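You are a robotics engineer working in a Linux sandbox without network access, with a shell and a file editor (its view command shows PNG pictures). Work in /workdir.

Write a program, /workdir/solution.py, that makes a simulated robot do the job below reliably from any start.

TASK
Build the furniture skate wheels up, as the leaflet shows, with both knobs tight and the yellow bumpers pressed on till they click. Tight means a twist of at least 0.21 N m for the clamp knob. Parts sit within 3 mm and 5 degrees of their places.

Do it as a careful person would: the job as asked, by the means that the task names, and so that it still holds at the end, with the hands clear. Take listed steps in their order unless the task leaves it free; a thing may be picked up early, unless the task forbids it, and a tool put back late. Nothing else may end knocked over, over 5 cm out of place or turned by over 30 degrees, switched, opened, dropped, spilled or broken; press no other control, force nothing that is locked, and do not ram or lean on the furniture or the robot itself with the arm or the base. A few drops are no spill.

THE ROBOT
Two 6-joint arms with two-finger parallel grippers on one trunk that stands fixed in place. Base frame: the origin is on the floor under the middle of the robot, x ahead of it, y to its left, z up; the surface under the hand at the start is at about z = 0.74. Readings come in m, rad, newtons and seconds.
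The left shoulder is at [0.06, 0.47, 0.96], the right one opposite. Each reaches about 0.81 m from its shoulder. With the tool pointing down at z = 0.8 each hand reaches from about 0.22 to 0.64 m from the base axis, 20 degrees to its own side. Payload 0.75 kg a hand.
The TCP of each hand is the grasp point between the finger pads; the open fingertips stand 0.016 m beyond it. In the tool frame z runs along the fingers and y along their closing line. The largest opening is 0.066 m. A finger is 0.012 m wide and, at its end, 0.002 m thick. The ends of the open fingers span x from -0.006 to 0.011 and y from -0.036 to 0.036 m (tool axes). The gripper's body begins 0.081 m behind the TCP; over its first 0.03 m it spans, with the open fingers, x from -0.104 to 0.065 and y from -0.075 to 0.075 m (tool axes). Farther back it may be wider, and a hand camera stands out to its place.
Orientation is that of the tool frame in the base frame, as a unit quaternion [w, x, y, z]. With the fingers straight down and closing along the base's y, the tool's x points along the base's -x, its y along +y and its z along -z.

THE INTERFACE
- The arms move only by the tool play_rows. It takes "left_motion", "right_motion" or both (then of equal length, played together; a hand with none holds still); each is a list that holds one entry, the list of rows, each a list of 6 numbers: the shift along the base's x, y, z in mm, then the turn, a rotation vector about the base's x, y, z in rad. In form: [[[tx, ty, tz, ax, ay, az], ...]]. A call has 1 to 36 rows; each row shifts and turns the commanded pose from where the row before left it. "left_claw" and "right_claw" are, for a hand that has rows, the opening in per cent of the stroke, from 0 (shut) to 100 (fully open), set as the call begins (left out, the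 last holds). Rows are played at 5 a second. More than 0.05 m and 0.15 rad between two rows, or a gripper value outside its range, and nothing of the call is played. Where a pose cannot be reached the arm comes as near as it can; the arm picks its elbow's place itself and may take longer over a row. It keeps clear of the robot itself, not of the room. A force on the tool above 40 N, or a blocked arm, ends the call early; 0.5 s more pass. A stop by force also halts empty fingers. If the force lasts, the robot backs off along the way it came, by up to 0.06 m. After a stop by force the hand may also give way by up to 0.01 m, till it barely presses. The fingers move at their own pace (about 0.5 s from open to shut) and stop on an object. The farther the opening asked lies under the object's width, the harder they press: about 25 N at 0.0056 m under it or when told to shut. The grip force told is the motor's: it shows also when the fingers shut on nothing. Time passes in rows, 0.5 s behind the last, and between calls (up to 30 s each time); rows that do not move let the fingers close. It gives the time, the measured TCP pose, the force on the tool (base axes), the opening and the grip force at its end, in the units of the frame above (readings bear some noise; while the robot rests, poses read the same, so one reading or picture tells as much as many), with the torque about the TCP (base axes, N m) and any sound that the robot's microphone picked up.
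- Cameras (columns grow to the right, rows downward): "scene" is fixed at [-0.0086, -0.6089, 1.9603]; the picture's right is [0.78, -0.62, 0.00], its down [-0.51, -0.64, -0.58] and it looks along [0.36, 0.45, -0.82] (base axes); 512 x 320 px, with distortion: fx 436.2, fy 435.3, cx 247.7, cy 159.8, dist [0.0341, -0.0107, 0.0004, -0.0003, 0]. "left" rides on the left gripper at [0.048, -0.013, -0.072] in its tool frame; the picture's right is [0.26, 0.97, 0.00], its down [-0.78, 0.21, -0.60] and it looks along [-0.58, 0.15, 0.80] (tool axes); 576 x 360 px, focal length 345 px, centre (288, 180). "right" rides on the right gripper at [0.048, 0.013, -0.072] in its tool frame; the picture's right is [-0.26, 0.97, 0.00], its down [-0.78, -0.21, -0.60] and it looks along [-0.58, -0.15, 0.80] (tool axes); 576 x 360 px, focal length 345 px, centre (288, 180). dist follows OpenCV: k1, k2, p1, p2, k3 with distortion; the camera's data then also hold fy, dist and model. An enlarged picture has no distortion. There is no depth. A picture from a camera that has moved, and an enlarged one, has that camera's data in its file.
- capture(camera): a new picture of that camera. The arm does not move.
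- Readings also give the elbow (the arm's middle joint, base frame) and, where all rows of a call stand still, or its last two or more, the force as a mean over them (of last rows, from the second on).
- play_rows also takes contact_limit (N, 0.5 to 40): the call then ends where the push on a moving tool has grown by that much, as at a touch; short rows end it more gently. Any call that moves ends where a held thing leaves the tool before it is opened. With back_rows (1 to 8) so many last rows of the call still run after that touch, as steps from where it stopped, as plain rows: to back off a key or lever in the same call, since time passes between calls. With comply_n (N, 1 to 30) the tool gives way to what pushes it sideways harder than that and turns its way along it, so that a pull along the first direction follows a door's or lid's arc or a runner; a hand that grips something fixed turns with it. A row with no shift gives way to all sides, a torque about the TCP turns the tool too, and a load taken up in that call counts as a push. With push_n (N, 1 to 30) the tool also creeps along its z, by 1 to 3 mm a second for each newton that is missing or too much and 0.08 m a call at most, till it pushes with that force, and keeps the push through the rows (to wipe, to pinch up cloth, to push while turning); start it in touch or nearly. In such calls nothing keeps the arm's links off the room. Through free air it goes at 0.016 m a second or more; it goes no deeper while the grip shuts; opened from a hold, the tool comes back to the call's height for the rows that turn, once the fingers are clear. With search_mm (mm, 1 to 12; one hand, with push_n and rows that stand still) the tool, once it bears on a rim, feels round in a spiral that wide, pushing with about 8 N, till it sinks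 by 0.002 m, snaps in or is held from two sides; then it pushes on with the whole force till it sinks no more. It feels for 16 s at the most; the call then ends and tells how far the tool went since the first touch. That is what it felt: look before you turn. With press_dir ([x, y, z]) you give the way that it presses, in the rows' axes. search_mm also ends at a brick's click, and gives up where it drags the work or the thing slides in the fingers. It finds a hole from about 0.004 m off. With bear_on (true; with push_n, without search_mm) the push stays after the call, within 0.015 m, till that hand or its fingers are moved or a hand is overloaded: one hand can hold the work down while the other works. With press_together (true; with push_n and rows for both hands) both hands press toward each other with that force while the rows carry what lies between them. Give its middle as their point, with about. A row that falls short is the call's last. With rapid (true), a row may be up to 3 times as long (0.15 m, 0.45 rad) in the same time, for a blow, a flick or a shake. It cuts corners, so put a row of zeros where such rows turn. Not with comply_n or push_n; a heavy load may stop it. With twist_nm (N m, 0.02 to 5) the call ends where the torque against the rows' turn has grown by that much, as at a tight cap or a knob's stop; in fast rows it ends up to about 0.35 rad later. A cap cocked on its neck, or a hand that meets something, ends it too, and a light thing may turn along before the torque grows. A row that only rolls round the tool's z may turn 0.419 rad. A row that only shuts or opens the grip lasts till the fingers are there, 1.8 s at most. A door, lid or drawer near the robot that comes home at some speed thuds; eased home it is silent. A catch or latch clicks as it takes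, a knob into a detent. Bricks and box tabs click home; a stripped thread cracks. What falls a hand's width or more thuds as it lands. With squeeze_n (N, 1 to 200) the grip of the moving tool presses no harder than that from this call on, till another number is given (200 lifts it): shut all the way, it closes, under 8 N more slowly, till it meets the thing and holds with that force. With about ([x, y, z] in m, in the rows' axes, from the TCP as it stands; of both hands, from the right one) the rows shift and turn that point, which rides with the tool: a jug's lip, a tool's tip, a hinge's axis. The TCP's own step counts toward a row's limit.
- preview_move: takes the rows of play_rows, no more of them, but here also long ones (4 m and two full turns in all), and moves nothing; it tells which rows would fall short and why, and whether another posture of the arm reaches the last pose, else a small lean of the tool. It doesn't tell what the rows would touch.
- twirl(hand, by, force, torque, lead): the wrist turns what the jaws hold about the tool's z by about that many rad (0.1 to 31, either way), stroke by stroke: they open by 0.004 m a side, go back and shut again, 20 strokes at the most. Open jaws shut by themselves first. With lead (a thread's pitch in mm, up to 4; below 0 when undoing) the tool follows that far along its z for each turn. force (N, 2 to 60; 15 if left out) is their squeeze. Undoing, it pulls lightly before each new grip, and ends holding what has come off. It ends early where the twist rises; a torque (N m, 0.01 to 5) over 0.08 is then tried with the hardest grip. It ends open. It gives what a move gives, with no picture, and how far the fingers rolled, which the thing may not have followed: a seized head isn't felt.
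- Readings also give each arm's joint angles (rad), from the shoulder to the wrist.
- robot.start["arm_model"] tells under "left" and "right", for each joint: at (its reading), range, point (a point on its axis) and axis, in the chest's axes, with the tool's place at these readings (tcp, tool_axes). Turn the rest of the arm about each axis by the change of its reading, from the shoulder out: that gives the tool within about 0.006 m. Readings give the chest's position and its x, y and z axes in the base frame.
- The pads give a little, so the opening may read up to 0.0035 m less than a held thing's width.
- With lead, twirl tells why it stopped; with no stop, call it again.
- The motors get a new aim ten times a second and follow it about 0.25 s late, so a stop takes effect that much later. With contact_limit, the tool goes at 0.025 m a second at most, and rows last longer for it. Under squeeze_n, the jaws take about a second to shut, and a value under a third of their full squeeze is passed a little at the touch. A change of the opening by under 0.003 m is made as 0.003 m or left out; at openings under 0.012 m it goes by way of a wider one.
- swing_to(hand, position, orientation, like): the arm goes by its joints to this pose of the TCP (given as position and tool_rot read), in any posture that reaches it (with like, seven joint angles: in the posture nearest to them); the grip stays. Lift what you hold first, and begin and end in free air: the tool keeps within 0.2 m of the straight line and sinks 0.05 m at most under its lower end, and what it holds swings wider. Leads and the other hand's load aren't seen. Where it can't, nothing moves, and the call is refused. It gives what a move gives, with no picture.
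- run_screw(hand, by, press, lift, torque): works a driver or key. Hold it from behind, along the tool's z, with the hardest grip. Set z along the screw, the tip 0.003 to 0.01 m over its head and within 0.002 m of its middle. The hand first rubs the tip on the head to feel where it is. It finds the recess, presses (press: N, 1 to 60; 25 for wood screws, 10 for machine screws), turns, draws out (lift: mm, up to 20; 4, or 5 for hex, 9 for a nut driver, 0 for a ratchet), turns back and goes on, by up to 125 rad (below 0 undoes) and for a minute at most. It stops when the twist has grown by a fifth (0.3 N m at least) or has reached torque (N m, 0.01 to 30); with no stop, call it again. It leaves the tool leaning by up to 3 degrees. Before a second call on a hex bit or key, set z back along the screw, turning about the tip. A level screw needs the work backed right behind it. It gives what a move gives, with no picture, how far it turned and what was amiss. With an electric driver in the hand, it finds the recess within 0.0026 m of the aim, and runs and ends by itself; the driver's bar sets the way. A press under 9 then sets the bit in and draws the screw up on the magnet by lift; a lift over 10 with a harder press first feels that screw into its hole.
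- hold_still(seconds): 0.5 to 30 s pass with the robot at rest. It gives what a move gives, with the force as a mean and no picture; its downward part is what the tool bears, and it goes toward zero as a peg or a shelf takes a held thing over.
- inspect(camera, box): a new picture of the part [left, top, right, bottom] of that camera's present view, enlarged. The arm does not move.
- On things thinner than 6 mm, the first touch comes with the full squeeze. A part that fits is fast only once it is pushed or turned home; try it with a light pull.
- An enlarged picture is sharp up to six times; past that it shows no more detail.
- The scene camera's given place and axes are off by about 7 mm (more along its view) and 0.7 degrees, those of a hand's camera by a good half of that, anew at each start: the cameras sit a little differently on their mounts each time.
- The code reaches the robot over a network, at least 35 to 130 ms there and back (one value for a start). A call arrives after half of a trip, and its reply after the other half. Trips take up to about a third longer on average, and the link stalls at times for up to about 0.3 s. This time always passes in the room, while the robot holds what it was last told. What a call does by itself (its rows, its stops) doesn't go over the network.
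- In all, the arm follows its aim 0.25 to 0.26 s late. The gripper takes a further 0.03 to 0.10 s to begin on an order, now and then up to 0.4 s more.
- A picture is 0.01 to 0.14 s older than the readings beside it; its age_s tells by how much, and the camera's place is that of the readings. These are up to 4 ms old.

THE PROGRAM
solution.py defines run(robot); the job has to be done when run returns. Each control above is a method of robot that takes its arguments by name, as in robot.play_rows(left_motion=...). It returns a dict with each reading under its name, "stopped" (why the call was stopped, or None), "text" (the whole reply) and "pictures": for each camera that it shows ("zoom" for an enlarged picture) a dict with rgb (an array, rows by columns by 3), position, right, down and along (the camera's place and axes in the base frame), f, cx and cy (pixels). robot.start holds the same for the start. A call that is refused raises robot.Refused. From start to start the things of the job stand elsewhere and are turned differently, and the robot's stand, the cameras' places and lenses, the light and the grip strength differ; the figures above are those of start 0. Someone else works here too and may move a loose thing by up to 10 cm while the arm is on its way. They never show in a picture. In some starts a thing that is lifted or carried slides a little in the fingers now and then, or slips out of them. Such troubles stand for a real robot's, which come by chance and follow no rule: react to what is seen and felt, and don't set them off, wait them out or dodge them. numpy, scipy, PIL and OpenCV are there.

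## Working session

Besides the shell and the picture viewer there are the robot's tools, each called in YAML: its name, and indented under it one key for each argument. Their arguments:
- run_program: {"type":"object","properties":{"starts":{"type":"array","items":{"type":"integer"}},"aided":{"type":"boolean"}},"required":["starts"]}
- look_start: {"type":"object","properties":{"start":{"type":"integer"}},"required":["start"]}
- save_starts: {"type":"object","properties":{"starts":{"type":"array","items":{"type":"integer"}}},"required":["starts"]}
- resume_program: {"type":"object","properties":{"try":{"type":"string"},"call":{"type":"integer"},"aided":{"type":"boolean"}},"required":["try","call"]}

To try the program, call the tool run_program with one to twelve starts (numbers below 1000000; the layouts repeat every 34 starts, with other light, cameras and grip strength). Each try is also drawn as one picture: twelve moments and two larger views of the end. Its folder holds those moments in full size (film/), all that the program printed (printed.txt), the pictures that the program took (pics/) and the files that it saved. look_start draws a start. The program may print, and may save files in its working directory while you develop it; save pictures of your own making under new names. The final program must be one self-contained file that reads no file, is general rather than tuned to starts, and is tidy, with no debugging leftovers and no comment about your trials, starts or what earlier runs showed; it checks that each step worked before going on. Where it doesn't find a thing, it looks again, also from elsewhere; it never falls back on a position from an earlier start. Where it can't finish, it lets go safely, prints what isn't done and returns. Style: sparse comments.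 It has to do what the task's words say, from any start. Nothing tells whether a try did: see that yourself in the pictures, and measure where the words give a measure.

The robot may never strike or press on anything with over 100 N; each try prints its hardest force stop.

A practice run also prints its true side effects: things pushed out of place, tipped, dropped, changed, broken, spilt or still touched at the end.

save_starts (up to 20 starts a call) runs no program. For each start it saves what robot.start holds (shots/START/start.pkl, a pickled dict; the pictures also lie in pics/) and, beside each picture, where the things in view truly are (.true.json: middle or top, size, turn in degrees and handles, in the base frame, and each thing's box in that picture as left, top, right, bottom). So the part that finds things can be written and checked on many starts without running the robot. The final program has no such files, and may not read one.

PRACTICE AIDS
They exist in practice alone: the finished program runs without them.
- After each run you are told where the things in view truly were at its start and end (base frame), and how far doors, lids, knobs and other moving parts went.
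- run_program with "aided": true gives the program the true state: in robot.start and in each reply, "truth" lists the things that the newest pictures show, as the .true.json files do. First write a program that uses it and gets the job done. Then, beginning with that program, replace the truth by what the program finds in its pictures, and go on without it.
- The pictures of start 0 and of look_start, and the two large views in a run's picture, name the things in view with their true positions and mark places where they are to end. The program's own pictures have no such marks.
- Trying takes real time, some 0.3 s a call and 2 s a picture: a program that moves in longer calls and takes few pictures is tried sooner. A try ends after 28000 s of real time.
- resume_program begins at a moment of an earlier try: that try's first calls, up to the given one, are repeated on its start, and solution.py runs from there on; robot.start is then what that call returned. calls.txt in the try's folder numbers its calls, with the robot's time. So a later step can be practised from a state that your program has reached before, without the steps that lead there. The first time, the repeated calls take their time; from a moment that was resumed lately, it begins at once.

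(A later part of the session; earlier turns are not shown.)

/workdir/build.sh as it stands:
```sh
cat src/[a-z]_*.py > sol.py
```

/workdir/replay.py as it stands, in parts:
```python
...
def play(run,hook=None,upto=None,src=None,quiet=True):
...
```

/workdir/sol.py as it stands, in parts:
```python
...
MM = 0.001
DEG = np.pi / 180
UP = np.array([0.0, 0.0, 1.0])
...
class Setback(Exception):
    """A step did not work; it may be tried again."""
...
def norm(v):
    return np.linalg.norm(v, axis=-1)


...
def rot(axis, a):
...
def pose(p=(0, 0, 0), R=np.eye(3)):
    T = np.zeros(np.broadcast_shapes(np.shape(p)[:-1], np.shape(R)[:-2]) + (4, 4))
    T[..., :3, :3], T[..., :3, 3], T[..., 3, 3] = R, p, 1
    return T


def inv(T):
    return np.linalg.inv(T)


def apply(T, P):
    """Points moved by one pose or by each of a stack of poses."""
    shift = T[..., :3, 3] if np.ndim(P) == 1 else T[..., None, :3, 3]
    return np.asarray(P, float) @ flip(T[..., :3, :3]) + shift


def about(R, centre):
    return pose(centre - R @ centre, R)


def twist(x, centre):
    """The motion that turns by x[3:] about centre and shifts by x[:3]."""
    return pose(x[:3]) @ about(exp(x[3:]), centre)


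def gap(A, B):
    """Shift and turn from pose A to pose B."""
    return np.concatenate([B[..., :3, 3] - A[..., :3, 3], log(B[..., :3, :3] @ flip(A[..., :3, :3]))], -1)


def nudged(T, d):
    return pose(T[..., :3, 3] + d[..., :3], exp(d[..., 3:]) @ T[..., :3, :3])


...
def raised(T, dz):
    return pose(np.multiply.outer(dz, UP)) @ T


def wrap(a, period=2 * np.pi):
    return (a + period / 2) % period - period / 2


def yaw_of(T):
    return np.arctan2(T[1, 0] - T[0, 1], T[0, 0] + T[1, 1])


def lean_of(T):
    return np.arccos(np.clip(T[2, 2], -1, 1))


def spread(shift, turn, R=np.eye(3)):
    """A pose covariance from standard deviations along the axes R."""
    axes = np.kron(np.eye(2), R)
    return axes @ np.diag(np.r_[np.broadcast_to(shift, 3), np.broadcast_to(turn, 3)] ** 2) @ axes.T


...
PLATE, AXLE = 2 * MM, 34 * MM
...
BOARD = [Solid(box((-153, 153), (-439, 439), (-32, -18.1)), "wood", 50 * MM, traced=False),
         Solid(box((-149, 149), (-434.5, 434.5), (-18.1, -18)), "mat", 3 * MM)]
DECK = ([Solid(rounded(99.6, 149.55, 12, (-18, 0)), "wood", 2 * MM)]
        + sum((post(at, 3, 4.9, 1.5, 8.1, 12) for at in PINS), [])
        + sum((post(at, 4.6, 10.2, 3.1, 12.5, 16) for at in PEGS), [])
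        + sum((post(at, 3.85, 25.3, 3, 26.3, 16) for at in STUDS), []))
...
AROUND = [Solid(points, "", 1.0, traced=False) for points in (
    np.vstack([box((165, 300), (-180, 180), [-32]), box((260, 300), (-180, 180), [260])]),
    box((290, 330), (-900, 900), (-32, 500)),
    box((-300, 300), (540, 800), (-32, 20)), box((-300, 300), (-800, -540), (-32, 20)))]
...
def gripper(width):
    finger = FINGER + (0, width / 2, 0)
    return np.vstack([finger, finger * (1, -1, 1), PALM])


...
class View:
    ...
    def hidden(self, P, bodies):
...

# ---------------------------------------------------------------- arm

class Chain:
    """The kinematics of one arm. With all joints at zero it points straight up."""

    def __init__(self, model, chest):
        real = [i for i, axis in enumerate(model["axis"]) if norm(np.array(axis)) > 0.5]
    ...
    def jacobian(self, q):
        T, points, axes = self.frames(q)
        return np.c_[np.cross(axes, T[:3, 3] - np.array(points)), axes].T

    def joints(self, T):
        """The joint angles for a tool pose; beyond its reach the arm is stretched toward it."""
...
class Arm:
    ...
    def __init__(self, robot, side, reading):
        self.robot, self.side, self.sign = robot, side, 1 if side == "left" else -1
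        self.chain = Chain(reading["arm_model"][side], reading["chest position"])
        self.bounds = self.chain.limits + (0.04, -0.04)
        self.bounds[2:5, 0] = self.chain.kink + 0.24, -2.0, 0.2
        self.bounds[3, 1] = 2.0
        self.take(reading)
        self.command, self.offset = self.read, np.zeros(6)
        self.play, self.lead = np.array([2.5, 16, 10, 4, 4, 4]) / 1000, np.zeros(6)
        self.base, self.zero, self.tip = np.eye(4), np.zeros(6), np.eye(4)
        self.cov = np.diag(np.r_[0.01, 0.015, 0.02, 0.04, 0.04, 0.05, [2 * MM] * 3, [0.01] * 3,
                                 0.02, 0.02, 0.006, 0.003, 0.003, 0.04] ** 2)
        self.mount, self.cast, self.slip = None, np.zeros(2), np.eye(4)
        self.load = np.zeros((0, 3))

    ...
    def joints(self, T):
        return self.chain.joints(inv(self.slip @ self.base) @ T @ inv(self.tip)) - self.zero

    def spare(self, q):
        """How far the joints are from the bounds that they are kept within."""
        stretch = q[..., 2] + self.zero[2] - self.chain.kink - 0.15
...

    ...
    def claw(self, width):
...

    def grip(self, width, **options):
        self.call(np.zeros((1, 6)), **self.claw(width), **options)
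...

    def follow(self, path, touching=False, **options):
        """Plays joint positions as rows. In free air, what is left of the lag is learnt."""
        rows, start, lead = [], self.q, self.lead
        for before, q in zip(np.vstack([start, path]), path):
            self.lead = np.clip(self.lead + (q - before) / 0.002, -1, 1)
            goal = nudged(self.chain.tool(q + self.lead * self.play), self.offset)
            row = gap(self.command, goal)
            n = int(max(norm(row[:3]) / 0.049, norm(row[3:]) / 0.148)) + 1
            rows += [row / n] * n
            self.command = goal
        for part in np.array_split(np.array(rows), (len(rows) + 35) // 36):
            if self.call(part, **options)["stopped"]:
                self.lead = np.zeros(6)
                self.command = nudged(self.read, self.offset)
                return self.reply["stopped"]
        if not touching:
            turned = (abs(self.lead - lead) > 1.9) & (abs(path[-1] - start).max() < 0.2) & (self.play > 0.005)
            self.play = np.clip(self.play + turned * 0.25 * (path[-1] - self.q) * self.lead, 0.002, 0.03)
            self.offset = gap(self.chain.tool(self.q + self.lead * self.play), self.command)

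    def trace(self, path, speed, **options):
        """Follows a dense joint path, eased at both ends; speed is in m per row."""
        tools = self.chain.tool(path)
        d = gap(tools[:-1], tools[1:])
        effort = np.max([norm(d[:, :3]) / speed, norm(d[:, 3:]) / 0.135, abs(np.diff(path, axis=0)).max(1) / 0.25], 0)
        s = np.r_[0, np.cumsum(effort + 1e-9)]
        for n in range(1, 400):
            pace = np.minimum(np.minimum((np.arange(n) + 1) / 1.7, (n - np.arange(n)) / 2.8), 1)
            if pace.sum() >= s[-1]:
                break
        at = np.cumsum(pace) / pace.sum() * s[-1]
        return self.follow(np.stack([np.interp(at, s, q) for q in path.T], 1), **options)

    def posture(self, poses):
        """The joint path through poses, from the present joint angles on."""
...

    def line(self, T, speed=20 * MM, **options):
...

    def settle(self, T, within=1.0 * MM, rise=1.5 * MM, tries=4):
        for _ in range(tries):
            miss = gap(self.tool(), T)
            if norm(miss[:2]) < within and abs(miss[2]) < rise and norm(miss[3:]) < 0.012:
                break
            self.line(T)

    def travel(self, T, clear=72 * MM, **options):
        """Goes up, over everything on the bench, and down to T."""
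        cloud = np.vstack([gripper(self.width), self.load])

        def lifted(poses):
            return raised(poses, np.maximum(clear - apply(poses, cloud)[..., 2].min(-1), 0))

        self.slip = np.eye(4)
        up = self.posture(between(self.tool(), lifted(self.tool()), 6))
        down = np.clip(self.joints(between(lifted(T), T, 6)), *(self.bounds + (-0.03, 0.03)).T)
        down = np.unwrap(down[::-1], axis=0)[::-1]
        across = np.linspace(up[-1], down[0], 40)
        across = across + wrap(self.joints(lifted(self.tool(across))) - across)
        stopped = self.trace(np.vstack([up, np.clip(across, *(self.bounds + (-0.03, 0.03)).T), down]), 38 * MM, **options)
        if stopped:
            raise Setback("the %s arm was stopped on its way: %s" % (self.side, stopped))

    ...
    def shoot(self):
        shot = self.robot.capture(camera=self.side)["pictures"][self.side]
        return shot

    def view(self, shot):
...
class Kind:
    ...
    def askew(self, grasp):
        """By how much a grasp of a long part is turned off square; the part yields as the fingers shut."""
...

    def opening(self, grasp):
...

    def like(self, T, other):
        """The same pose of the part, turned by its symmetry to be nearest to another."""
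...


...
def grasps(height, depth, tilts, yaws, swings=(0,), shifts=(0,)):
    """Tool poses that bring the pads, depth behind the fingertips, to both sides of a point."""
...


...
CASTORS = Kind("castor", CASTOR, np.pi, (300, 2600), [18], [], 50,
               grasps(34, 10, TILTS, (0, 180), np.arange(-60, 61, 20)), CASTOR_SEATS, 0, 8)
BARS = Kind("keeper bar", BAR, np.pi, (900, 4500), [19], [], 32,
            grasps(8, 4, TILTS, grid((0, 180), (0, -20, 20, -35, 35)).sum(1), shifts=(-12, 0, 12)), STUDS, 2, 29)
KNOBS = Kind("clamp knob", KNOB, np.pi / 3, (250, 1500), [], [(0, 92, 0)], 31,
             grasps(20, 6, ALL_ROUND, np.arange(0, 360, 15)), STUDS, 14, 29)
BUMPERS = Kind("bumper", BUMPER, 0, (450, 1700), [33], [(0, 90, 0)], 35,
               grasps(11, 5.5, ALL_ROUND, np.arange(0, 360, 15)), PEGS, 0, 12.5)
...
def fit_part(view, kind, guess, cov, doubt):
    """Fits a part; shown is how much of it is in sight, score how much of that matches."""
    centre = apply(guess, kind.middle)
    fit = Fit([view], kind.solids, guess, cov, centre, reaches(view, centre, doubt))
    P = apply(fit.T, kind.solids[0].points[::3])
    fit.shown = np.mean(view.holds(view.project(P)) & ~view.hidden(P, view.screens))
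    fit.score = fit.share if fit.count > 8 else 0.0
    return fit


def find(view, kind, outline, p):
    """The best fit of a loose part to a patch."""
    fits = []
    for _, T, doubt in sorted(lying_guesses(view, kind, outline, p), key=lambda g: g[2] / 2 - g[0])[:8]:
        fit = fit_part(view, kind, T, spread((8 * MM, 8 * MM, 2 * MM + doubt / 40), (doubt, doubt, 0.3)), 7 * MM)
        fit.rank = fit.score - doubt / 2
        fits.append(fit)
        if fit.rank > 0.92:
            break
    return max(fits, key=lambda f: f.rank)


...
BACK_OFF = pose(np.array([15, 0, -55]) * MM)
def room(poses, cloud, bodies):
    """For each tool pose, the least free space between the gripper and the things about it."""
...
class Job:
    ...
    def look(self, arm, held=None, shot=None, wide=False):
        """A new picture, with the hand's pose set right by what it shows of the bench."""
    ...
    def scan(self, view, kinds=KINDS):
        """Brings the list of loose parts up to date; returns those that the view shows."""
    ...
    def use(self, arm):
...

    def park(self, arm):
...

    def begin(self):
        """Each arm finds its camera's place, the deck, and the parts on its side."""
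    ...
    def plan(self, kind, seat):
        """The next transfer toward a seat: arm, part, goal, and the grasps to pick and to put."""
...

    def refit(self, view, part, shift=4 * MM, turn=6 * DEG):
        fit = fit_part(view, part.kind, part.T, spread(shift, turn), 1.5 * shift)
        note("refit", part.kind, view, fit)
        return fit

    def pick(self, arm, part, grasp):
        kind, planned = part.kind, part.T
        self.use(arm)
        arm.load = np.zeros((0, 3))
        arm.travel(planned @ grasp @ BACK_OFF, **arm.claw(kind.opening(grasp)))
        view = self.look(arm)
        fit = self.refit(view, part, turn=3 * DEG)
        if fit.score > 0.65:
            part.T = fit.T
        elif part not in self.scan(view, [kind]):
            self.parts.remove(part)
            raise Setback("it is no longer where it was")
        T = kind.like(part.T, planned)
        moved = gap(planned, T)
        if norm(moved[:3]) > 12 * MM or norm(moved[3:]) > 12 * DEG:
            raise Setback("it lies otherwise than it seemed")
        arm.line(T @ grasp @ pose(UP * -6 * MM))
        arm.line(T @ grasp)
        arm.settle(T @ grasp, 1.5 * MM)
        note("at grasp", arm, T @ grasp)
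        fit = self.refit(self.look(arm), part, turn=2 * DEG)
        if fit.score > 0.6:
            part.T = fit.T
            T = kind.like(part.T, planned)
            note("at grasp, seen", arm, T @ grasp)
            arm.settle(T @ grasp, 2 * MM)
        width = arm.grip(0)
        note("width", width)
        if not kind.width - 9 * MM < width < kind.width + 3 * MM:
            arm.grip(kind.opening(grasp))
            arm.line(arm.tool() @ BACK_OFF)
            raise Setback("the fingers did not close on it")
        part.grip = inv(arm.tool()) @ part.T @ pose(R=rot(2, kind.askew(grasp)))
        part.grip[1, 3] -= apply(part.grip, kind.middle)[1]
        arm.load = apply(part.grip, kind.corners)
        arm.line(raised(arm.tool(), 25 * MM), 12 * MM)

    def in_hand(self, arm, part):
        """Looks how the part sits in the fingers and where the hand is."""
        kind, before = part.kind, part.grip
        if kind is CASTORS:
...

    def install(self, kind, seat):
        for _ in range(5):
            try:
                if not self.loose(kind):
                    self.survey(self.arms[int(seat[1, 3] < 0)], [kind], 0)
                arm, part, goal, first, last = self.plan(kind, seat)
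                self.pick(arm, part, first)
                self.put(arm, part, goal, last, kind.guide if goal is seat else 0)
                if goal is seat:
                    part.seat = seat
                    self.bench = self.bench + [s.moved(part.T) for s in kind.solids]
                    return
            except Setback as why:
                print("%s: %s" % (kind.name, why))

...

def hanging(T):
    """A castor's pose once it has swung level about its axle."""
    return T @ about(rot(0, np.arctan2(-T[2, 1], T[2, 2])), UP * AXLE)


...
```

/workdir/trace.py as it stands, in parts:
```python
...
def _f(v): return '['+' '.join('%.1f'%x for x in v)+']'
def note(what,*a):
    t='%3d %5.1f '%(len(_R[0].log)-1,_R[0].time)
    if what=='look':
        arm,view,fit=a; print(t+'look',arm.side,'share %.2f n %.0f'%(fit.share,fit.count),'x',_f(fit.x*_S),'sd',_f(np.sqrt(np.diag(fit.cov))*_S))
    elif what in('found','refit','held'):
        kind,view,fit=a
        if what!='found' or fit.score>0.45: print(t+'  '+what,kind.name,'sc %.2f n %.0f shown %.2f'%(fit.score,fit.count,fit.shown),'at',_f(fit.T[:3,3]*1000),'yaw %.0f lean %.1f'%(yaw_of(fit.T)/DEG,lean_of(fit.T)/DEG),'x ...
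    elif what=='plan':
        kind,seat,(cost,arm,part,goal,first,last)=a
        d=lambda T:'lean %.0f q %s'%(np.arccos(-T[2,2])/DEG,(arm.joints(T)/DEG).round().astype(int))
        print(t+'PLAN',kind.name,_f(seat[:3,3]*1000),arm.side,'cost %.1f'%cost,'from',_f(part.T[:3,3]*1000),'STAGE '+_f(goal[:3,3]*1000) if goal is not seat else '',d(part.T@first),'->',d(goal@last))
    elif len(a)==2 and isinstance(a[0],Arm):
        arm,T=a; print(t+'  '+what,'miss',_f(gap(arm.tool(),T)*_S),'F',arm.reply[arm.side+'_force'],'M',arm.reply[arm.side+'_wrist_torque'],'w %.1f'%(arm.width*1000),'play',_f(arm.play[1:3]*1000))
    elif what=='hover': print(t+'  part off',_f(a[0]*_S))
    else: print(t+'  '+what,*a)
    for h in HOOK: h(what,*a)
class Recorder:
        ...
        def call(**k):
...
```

```bash
cd /workdir && python3 - <<'E'
p='src/d_kin.py'; s=open(p).read()
s=s.replace('''# ---------------------------------------------------------------- arm
''','''# ---------------------------------------------------------------- arm

STIFFNESS = np.array([43, 265, 227, 10.4, 37, 10.4])
PLAY = np.array([2.5, 17, 10, 4, 4, 4]) / 1000

''')
s=s.replace("self.play, self.lead = np.array([2.5, 16, 10, 4, 4, 4]) / 1000, np.zeros(6)","self.lead = np.zeros(6)")
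i=s.index('    def follow('); j=s.index('    def trace(')
s=s[:i]+'''    def follow(self, path, touching=False, wrench=np.zeros(6), **options):
        """Plays joint positions as rows, bent by as much as the joints give under a wrench.

        In free air, what is left of the lag is learnt."""
        rows, wrenches = [], np.broadcast_to(wrench, (len(path), 6))
        for before, q, w in zip(np.vstack([self.q, path]), path, wrenches):
            self.lead = np.clip(self.lead + (q - before) / 0.002, -1, 1)
            goal = nudged(self.chain.tool(q + self.lead * PLAY + w @ self.chain.jacobian(q) / STIFFNESS), self.offset)
            row = gap(self.command, goal)
            n = int(max(norm(row[:3]) / 0.049, norm(row[3:]) / 0.148)) + 1
            rows += [row / n] * n
            self.command = goal
        for part in np.array_split(np.array(rows), (len(rows) + 35) // 36):
            if self.call(part, **options)["stopped"]:
                self.lead = np.zeros(6)
                self.command = nudged(self.read, self.offset)
                return self.reply["stopped"]
        if not touching:
            self.offset = gap(self.chain.tool(self.q + self.lead * PLAY), self.command)

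    def effort(self):
        """The force and torque that the joints' give shows the hand to exert."""
        give = wrap(self.chain.joints(nudged(self.command, -self.offset)) - self.q) - self.lead * PLAY
        return np.linalg.solve(self.chain.jacobian(self.q).T, give * STIFFNESS)

'''+s[j:]
i=s.index('    def settle('); j=s.index('    def travel(')
s=s[:i]+'''    def settle(self, T, within=0.5 * MM, tries=3):
        """Comes down to T, each time from the same side, so that the joints lag alike."""
        for _ in range(tries):
            above, goal = self.posture(raised(T, np.array([6 * MM, 0])))[1:]
            back = np.where(above - goal < -0.001, -1, 1) * np.maximum(abs(above - goal), 0.006)
            self.follow(goal + np.outer((1, 1, 0.55, 0.2, 0), back))
            miss = gap(self.tool(), T)
            note("settle", self, T)
            if norm(miss[:2]) < within and abs(miss[2]) < 2 * within and norm(miss[3:]) < 0.012:
                break

'''+s[j:]
s=s.replace('''        shot = self.robot.capture(camera=self.side)["pictures"][self.side]
        return shot
''','''        return self.robot.capture(camera=self.side)["pictures"][self.side]
''')
open(p,'w').write(s)

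p='src/e_find.py'; s=open(p).read()
s=s.replace("~view.hidden(P, view.screens))\n    fit.score","~view.hidden(P, view.screens[:1]))\n    fit.score")
s=s.replace("spread((8 * MM, 8 * MM, 2 * MM + doubt / 40)","spread((8 * MM, 8 * MM, doubt / 40)")
open(p,'w').write(s)

p='src/f_job.py'; s=open(p).read()
i=s.index('    def pick('); j=s.index('    def install(')
s=s[:i]+'''    def pick(self, arm, part, grasp):
        kind, planned = part.kind, part.T
        self.use(arm)
        arm.load = np.zeros((0, 3))
        arm.travel(planned @ grasp @ BACK_OFF, **arm.claw(kind.opening(grasp)))
        view = self.look(arm)
        fit = self.refit(view, part, (4 * MM, 4 * MM, 1 * MM), np.array([2, 2, 5]) * DEG)
        if fit.score > 0.65:
            part.T = fit.T
        elif part not in self.scan(view, [kind]):
            self.parts.remove(part)
            raise Setback("it is no longer where it was")
        T = kind.like(part.T, planned)
        moved = gap(planned, T)
        if norm(moved[:3]) > 12 * MM or norm(moved[3:]) > 12 * DEG:
            raise Setback("it lies otherwise than it seemed")
        arm.line(T @ grasp @ pose(UP * -6 * MM))
        arm.line(T @ grasp)
        note("at grasp", arm, T @ grasp)
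        if norm(gap(arm.tool(), T @ grasp)[:3]) > 1.5 * MM:
            arm.settle(T @ grasp, 1.2 * MM, 2)
        width = arm.grip(0, squeeze_n=200)
        note("width", width)
        if not kind.width - 9 * MM < width < kind.width + 3 * MM:
            arm.grip(kind.opening(grasp))
            arm.line(arm.tool() @ BACK_OFF)
            raise Setback("the fingers did not close on it")
        part.grip = inv(arm.tool()) @ part.T @ pose(R=rot(2, kind.askew(grasp)))
        part.grip[1, 3] -= apply(part.grip, kind.middle)[1]
        arm.load = apply(part.grip, kind.corners)
        arm.line(raised(arm.tool(), 25 * MM), 12 * MM, touching=True)

    def in_hand(self, arm, part):
        """Looks how the part sits in the fingers and where the hand is."""
        kind = part.kind
        view = self.look(arm, part)
        tool = arm.tool()
        guess = tool @ part.grip
        fits = [fit_part(view, kind, T, spread(2.5 * MM, 4 * DEG), 4 * MM) for T in [guess] + [hanging(guess)] * (kind is CASTORS)]
        if max(f.score for f in fits) < 0.6:
            fits += [fit_part(view, kind, twist(np.r_[0, 0, 0, tool[:3, 1] * a], apply(guess, kind.middle)) @ guess,
                              spread(5 * MM, 10 * DEG), 8 * MM) for a in np.array([0, -15, 15]) * DEG]
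        fit = max(fits, key=lambda f: f.score)
        note("held", kind, view, fit)
        if fit.score > 0.4:
            part.grip = inv(tool) @ fit.T
        part.T = tool @ part.grip

    def aimed(self, part, tool, goal):
        """The tool's pose, near the given one, that brings the held part to goal."""
        return goal @ inv(part.kind.like(tool @ part.grip, goal)) @ tool

    def align(self, arm, part, hover):
        for n in range(5):
            self.in_hand(arm, part)
            miss = gap(part.kind.like(part.T, hover), hover)
            note("hover", miss)
            if norm(miss[:2]) < (0.5 + 0.2 * n) * MM and norm(miss[3:]) < (1 + 0.4 * n) * DEG and miss[2] < 3 * MM:
                break
            arm.settle(self.aimed(part, arm.tool(), hover))

    def put(self, arm, part, goal, grasp, guide):
        kind, hover = part.kind, raised(goal, guide + 4 * MM)
        arm.travel(self.aimed(part, hover @ grasp, raised(hover, 6 * MM)))
        arm.settle(self.aimed(part, arm.tool(), hover), tries=1)
        self.align(arm, part, hover)
        target = self.aimed(part, arm.tool(), goal)
        if kind is KNOBS:
            target = raised(target, 9 * MM)
        arm.line(raised(target, -3 * MM), 4 * MM, touching=True)
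        note("down", arm, target)
        self.in_hand(arm, part)
        note("hover", gap(kind.like(part.T, goal), goal))
        if kind is BUMPERS:
            for force in (6, 12, 18, 24, 30):
                arm.follow(arm.joints(np.array([target] * 2)), True, np.outer((force - 3, force), np.r_[-UP, 0, 0, 0]))
                note("press %d" % force, arm, target)
                if "click" in arm.reply["text"]:
                    break
            self.in_hand(arm, part)
            note("hover", gap(kind.like(part.T, goal), goal))
            arm.follow(arm.joints(np.array([target] * 2)), True)
        if kind is KNOBS:
            poses = about_upright(goal, -np.arange(5, 95, 5) * DEG) @ raised(target, -3 * MM)
            poses = poses[np.logical_and.accumulate(arm.spare(arm.joints(poses)) > 0)][:9]
            arm.trace(arm.posture(poses), 10 * MM, touching=True)
            note("turned %d" % len(poses), arm, poses[-1])
            self.in_hand(arm, part)
            note("hover", gap(kind.like(part.T, goal), goal))
        arm.grip(kind.parting)
        arm.load = np.zeros((0, 3))
        arm.line(arm.tool() @ BACK_OFF, 12 * MM)
        fit = self.refit(self.look(arm), part)
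        part.T = fit.T
        note("hover", gap(kind.like(part.T, goal), goal))

    def sweep(self, arm, knob):
        """The longest clockwise stroke about a knob, as poses of the tool in the knob's frame."""
        seat, best = knob.seat, []
        fixed = [([s for s in self.bench + AROUND if s not in BOARD + DECK[:1]], np.eye(4))]
        for tilt in sorted(range(-40, 41, 5), key=abs):
            poses = grasps(20, 6, [tilt], np.arange(720, 0, -10))[0]
            q = arm.joints(seat @ poses)
            fine = (arm.spare(q) > 0.01) & (arm.spare(arm.joints(raised(seat @ poses, 15 * MM))) > 0.01)
            fine &= abs(np.diff(q, axis=0, prepend=q[:1])).max(1) < 0.6
            if fine.any():
                fine[fine] = room(seat @ poses[fine], gripper(KNOBS.parting), fixed) > 0
            runs = ndimage.label(fine)[0]
            for k in range(1, runs.max() + 1):
                run = poses[runs == k]
                n = min(len(run) if len(run) < 7 else (len(run) - 1) // 6 * 6 + 1, 19)
                if n > len(best):
                    best = run[(len(run) - n) // 2:][:n]
        return best

'''+s[j:]
s=s.replace('''    def refit(self, view, part, shift=4 * MM, turn=6 * DEG):
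        fit = fit_part(view, part.kind, part.T, spread(shift, turn), 1.5 * shift)''','''    def refit(self, view, part, shift=4 * MM, turn=6 * DEG):
        fit = fit_part(view, part.kind, part.T, spread(shift, turn), 1.5 * np.max(shift))''')
s=s.replace('''                    self.bench = self.bench + [s.moved(part.T) for s in kind.solids]
                    return
''','''                    if kind is not KNOBS:
                        self.bench = self.bench + [s.moved(kind.like(seat, part.T)) for s in kind.solids]
                    return part
''')
s=s.replace('''def hanging(T):''','''def about_upright(T, angles):
    return T @ pose(R=rot(2, angles)) @ inv(T)


def hanging(T):''')
open(p,'w').write(s)
p='trace.py'; s=open(p).read()
s=s.replace("'play',_f(arm.play[1:3]*1000))","'eff',_f(arm.effort()[:3]),(arm.effort()[3:]).round(2).tolist())")
open(p,'w').write(s)
E
cat > exp.py <<'E'

def experiment(robot):
    job=Job(robot)
    job.arms=job.arms[::-1]
    left=job.arms.pop(); job.park(left); job.begin(); job.arms=[job.arms[0]]
    arm=job.arms[0]
    for p in job.parts: print('PART',p.kind.name,_f(p.T[:3,3]*1000),'yaw %.0f lean %.0f'%(yaw_of(p.T)/DEG,lean_of(p.T)/DEG))
    kind=CASTORS; seat=kind.seats[0]
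    arm,part,goal,first,last=job.plan(kind,seat); job.pick(arm,part,first)
    T0=raised(arm.tool(),0.02); arm.line(T0); job.in_hand(arm,part); P=part.T
    for a in (8,25,0):
        arm.line(P@about(rot(0,a*DEG),UP*AXLE)@inv(P)@T0); print('swing',a); job.in_hand(arm,part)
    job.put(arm,part,goal,last,kind.guide); part.seat=seat; job.bench=job.bench+[s.moved(kind.like(seat,part.T)) for s in kind.solids]
    job.install(CASTORS,CASTORS.seats[2]); job.install(BARS,BARS.seats[0])
    job.install(BUMPERS,BUMPERS.seats[0])
    knob=job.install(KNOBS,KNOBS.seats[0])
    sw=job.sweep(arm,knob); print('sweep',len(sw),np.arccos(-sw[0][2,2])/DEG)
    step=(len(sw)-1)*10/360*2*MM; z=knob.T[2,3]-knob.seat[2,3]
    arm.travel(raised(knob.seat,z+0.03)@sw[0]); fit=job.refit(job.look(arm),knob)
    for n in range(24):
        poses=raised(knob.seat,z-np.linspace(0,step,len(sw)))@sw
        if n==0: arm.line(poses[0])
        note('start %d'%n,arm,poses[0])
        arm.grip(0,squeeze_n=8); note('grip',arm,poses[0])
        st=arm.trace(arm.posture(poses[1:]),20*MM,touching=True,twist_nm=0.15); note('end',arm,poses[-1])
        if st or n%5==1:
            knob.T=raised(knob.seat,z)@pose(R=rot(2,yaw_of(knob.T)))
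            fit=job.refit(job.look(arm),knob,2*MM,np.array([1,1,15])*DEG)
        if st: break
        z=max(z-step,0)
        arm.grip(KNOBS.parting,squeeze_n=200)
        arm.trace(arm.posture(raised(poses[::-1],-step/2)),30*MM)
E
sh build.sh; cat sol.py trace.py exp.py > solution.py; python3 -c "import solution"
```

```text
(no output)
```

run_program:
  starts: [1,5]

```text
start 1: the program ran to its end; ended at 232 s after 169 calls; force stops 1, the hardest at 49 N; side effects: skate castor2 wheel is still touched; skate knob1 is still touched; picture: runs/010_start1/film.png
truly, at the start (base frame, m): castor middle [0.52, 0.215, 0.775], turned -90.0 degrees; castor middle [0.654, 0.25, 0.775], turned 108.0 degrees; castor middle [0.52, -0.255, 0.775], turned -90.0 degrees; castor middle [0.647, -0.332, 0.775], turned -104.0 degrees; keeper bar middle [0.562, 0.375, 0.76], turned 71.0 degrees; keeper bar middle [0.514, -0.395, 0.76], turned 73.0 degrees; corner bumper middle [0.398, 0.215, 0.764], turned -145.0 degrees; corner bumper middle [0.364, 0.352, 0.757], turned -180.0 degrees; corner bumper middle [0.43, -0.245, 0.764], turned 90.0 degrees; corner bumper middle [0.357, -0.333, 0.75], turned 144.0 degrees; clamp knob middle [0.667, 0.321, 0.767], turned -139.0 degrees; clamp knob middle [0.597, -0.41, 0.767], turned 86.0 degrees; castor wheel middle [0.52, 0.215, 0.788], turned to 0.0 degrees (shut 0.0, open 360.0); skate deck middle [0.535, -0.02, 0.777], turned -90.0 degrees; skate job board middle [0.535, -0.02, 0.752], turned -90.0 degrees; castor wheel middle [0.654, 0.25, 0.788], turned to -0.0 degrees (shut 0.0, open 360.0)
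truly, at the end (base frame, m): castor middle [0.52, 0.215, 0.775], turned -90.0 degrees; castor middle [0.654, 0.25, 0.775], turned 108.0 degrees; castor middle [0.472, -0.103, 0.796], turned -90.0 degrees; castor middle [0.601, -0.103, 0.796], turned -90.0 degrees; keeper bar middle [0.562, 0.375, 0.76], turned 71.0 degrees; keeper bar middle [0.536, -0.104, 0.784], turned 89.0 degrees; corner bumper middle [0.398, 0.215, 0.764], turned -145.0 degrees; corner bumper middle [0.364, 0.352, 0.757], turned -180.0 degrees; corner bumper middle [0.449, -0.156, 0.785], turned 94.0 degrees; corner bumper middle [0.357, -0.333, 0.75], turned 144.0 degrees; clamp knob middle [0.667, 0.321, 0.767], turned -138.0 degrees; clamp knob middle [0.536, -0.104, 0.81], turned 97.0 degrees; castor wheel middle [0.472, -0.103, 0.809], turned to 9.6 degrees (shut 0.0, open 360.0); castor wheel middle [0.601, -0.103, 0.809], turned to 2.1 degrees (shut 0.0, open 360.0); skate deck middle [0.536, -0.019, 0.777], turned -90.0 degrees; skate job board middle [0.535, -0.02, 0.752], turned -90.0 degrees
truly, parts that move: castor wheel turns from 0 (shut) to 360 (open) degrees: 0 at the start, 0 to 0 on the way, -0 at the end; castor wheel turns from 0 (shut) to 360 (open) degrees: -0 at the start, -0 to -0 on the way, -0 at the end; castor wheel turns from 0 (shut) to 360 (open) degrees: 0 at the start, 0 to 0 on the way, 0 at the end; castor wheel turns from 0 (shut) to 360 (open) degrees: 0 at the start, 0 to 0.6 on the way, 0.6 at the end; castor wheel turns from 0 (shut) to 360 (open) degrees: -1.9 at the start, -1.9 to -1.9 on the way, -1.9 at the end; castor wheel turns from 0 (shut) to 360 (open) degrees: -1.8 at the start, -1.8 to -1.8 on the way, -1.8 at the end; castor wheel turns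 from 0 (shut) to 360 (open) degrees: -1.8 at the start, -1.8 to -1.8 on the way, -1.8 at the end; castor wheel turns from 0 (shut) to 360 (open) degrees: -4.9 at the start, -4.9 to -4.9 on the way, -4.9 at the end
n 220 x [-0.3 0.5 -0.2 -0.1 0.2 -0.1] sd [0.2 0.1 0.1 0.1 0.1 0.1]
161 221.3   held clamp knob sc 0.75 n 39 shown 1.00 at [0.4 -85.1 32.4] yaw 52 lean 0.1 x [-0.0 -0.0 0.0 -0.0 0.1 0.1]
161 221.3   part off [-0.4 0.1 0.6 0.1 0.0 0.0]
162 223.2   down miss [-0.7 0.3 0.7 0.2 0.0 0.1] F [1.2, 2.5, 7.7] M [-0.19, 0.33, -0.13] w 30.0 eff [-11.3 -11.4 -2.2] [2.36, -2.46, 1.14]
163 223.2 look right share 0.61 n 187 x [-0.1 -0.1 0.5 0.6 -0.1 -0.2] sd [0.3 0.1 0.1 0.1 0.2 0.1]
163 223.2   held clamp knob sc 0.64 n 33 shown 1.00 at [0.3 -84.9 21.6] yaw 52 lean 0.6 x [0.0 0.1 -0.0 0.6 0.3 0.2]
163 223.2   part off [-0.3 -0.1 -7.6 0.2 -0.5 -0.0]
164 225.3   turned 7 miss [-0.3 -0.2 -1.6 0.2 -0.7 -0.9] F [-18.9, -19.6, 3.4] M [-0.28, -0.04, 0.12] w 30.0 eff [-87.8 -89.4 -9.1] [16.58, -17.33, 9.26]
165 225.3 look right share 0.65 n 296 x [0.9 1.0 -0.0 -0.1 0.7 0.1] sd [0.1 0.1 0.1 0.1 0.1 0.1]
165 225.3   held clamp knob sc 0.68 n 35 shown 1.00 at [-1.4 -84.5 21.9] yaw 18 lean 3.3 x [-0.2 0.2 -0.3 1.7 2.0 0.1]
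165 225.3   part off [1.4 -0.5 -7.9 -2.8 -1.9 0.0]
168 228.8 look right share 0.75 n 457 x [1.7 1.6 0.9 -0.1 0.4 -0.1] sd [0.2 0.2 0.1 0.1 0.1 0.0]
168 228.8   refit clamp knob sc 0.73 n 35 shown 1.00 at [-1.1 -84.7 24.0] yaw 18 lean 2.9 x [0.2 -0.0 2.1 -0.3 -0.4 0.1]
168 228.8   part off [1.1 -0.3 -10.0 -2.5 -1.5 -0.0]
sweep 13 4.999999999999992
169 ! stopped in row 11 (right hand): the force on the tool passed its limit at 49 N (the readings are from after the stop); the commanded pose is now the measured one ['stops so far: 1, the hardest at 49 N', 'stopped in row 11 (right hand): the force on the tool passed its limit at 49 N (the readings are from after the stop); the commanded pose is now the measured one']
Traceback (most recent call last):
  File "solution.py", line 1228, in run
    try: (globals().get('experiment') or _run)(rec)
         ~~~~~~~~~~~~~~~~~~~~~~~~~~~~~~~~~~~~~^^^^^
  File "solution.py", line 1251, in experiment
    arm.travel(raised(knob.seat,z+0.03)@sw[0]); fit=job.refit(job.look(arm),knob)
    ~~~~~~~~~~^^^^^^^^^^^^^^^^^^^^^^^^^^^^^^^^
  File "solution.py", line 631, in travel
    raise Setback("the %s arm was stopped on its way: %s" % (self.side, stopped))
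<run_path>.Setback: the right arm was stopped on its way: stopped in row 11 (right hand): the force on the tool passed its limit at 49 N (the readings are from after the stop); the commanded pose is now the measured one








































calls 170 time 232 cpu 15

start 5: the program ran to its end; ended at 279 s after 176 calls; force stops 2, the hardest at 40 N; side effects: skate keeper1 is still touched; skate knob1 is still touched; picture: runs/010_start5/film.png
truly, at the start (base frame, m): castor middle [0.52, 0.165, 0.775], turned -90.0 degrees; castor middle [0.63, 0.165, 0.775], turned -90.0 degrees; castor middle [0.52, -0.305, 0.775], turned -90.0 degrees; castor middle [0.63, -0.305, 0.775], turned -90.0 degrees; keeper bar middle [0.663, 0.233, 0.76], turned -86.0 degrees; keeper bar middle [0.647, -0.489, 0.76], turned -47.0 degrees; corner bumper middle [0.4, 0.17, 0.764], turned 147.0 degrees; corner bumper middle [0.485, 0.265, 0.764], turned 108.0 degrees; corner bumper middle [0.347, -0.317, 0.75], turned 29.0 degrees; corner bumper middle [0.405, -0.439, 0.764], turned -102.0 degrees; clamp knob middle [0.533, 0.359, 0.767], turned -115.0 degrees; clamp knob middle [0.512, -0.483, 0.767], turned -163.0 degrees; castor wheel middle [0.52, -0.305, 0.788], turned to -0.0 degrees (shut 0.0, open 360.0); castor wheel middle [0.52, 0.165, 0.788], turned to 0.0 degrees (shut 0.0, open 360.0); skate deck middle [0.535, -0.07, 0.777], turned -90.0 degrees; castor wheel middle [0.63, -0.305, 0.788], turned to -0.0 degrees (shut 0.0, open 360.0)
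truly, at the end (base frame, m): castor middle [0.52, 0.165, 0.775], turned -90.0 degrees; castor middle [0.63, 0.165, 0.775], turned -90.0 degrees; castor middle [0.47, -0.155, 0.796], turned -90.0 degrees; castor middle [0.599, -0.155, 0.796], turned -90.0 degrees; keeper bar middle [0.663, 0.233, 0.76], turned -86.0 degrees; keeper bar middle [0.534, -0.154, 0.784], turned -90.0 degrees; corner bumper middle [0.4, 0.17, 0.764], turned 147.0 degrees; corner bumper middle [0.485, 0.265, 0.764], turned 108.0 degrees; corner bumper middle [0.448, -0.207, 0.785], turned 74.0 degrees; corner bumper middle [0.405, -0.439, 0.764], turned -102.0 degrees; clamp knob middle [0.533, 0.359, 0.767], turned -115.0 degrees; clamp knob middle [0.535, -0.155, 0.81], turned -128.0 degrees; castor wheel middle [0.599, -0.155, 0.809], turned to -1.6 degrees (shut 0.0, open 360.0); castor wheel middle [0.47, -0.155, 0.809], turned to -6.8 degrees (shut 0.0, open 360.0); skate deck middle [0.535, -0.07, 0.777], turned -90.0 degrees; skate job board middle [0.535, -0.07, 0.752], turned -90.0 degrees
truly, parts that move: castor wheel turns from 0 (shut) to 360 (open) degrees: -0 at the start, -0 to -0 on the way, -0 at the end; castor wheel turns from 0 (shut) to 360 (open) degrees: 0 at the start, 0 to 0 on the way, 0 at the end; castor wheel turns from 0 (shut) to 360 (open) degrees: -0 at the start, -0 to -0 on the way, 0 at the end; castor wheel turns from 0 (shut) to 360 (open) degrees: 0.9 at the start, 0.9 to 0.9 on the way, 0.9 at the end; castor wheel turns from 0 (shut) to 360 (open) degrees: 1 at the start, 1 to 1 on the way, 1 at the end; castor wheel turns from 0 (shut) to 360 (open) degrees: 1 at the start, 1 to 1 on the way, 1 at the end; castor wheel turns from 0 (shut) to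 360 (open) degrees: -1.4 at the start, -1.4 to -1.4 on the way, -1.4 at the end; castor wheel turns from 0 (shut) to 360 (open) degrees: -18.4 at the start, -18.6 to -18.4 on the way, -18.6 at the end
['stops so far: 1, the hardest at 40 N']
166 247.2   end miss [-9.8 5.6 -12.6 4.9 13.6 0.1] F [-12.7, -10.4, 9.4] M [0.12, -0.12, 0.11] w 0.0 eff [435.0 307.4 30.1] [-62.36, 94.44, -18.34]
167 247.2 look right share 0.61 n 249 x [0.9 0.2 -0.2 -0.2 0.6 -0.3] sd [0.2 0.1 0.1 0.1 0.1 0.1]
167 247.2   refit clamp knob sc 0.47 n 28 shown 0.86 at [-0.4 -84.7 22.7] yaw 59 lean 0.1 x [-0.4 0.3 0.4 0.1 0.0 16.3]
168 ! None ['stops so far: 1, the hardest at 40 N']
169 ! stopped in row 20 (right hand): the force on the tool passed its limit at 40 N (the readings are from after the stop); the commanded pose is now the measured one ['stops so far: 2, the hardest at 40 N', 'stopped in row 20 (right hand): the force on the tool passed its limit at 40 N (the readings are from after the stop); the commanded pose is now the measured one']
169 253.0   start 2 miss [4.1 -17.4 -12.7 -7.8 2.8 65.1] F [13.2, 10.2, 3.1] M [-0.15, 0.14, -0.02] w 39.8 eff [-0.0 -0.0 -0.0] [0.0, 0.0, -0.0]
170 ! None ['stops so far: 2, the hardest at 40 N']
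170 256.2   grip miss [3.1 -16.9 -13.4 -8.2 3.3 65.6] F [14.5, 10.7, 3.5] M [-0.29, 0.17, 0.02] w 0.0 eff [25.2 16.9 2.1] [-3.59, 5.52, 0.42]
171 ! None ['stops so far: 2, the hardest at 40 N']
171 264.1   end miss [-0.2 -4.7 -13.6 -2.0 11.3 0.2] F [10.6, 9.1, 7.1] M [-0.01, 0.27, -0.01] w 0.0 eff [554.9 377.5 35.0] [-79.8, 120.04, -6.27]
172 ! None ['stops so far: 2, the hardest at 40 N']
173 ! None ['stops so far: 2, the hardest at 40 N']
173 271.9   start 3 miss [1.3 0.3 -10.2 6.2 2.0 1.7] F [-13.5, -9.5, 0.5] M [0.14, -0.14, -0.01] w 40.0 eff [0.0 0.0 0.0] [-0.0, 0.0, -0.0]
174 ! None ['stops so far: 2, the hardest at 40 N']
174 273.4   grip miss [0.7 0.4 -9.6 6.1 2.1 1.3] F [-5.8, -5.1, 0.6] M [0.2, -0.21, 0.02] w 30.0 eff [6.5 4.7 1.2] [-1.02, 1.44, -0.17]
175 ! stopped in row 13 (right hand): the torque grew by the amount asked; the commanded pose is now the measured one ['stops so far: 2, the hardest at 40 N', 'stopped in row 13 (right hand): the torque grew by the amount asked; the commanded pose is now the measured one']
175 279.0   end miss [-1.3 -4.6 16.5 -5.8 4.9 -95.6] F [-12.8, -6.3, -0.2] M [0.14, -0.11, -0.08] w 26.8 eff [-0.0 -0.0 -0.0] [0.0, 0.0, -0.0]
176 279.0 look right share 0.49 n 158 x [0.9 1.1 0.4 -0.5 0.9 -0.5] sd [0.2 0.1 0.2 0.1 0.1 0.1]
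176 279.0   refit clamp knob sc 0.48 n 36 shown 0.99 at [0.5 -84.9 21.8] yaw 52 lean 0.1 x [0.5 0.1 1.6 0.0 0.1 9.1]








































calls 177 time 279 cpu 16
```

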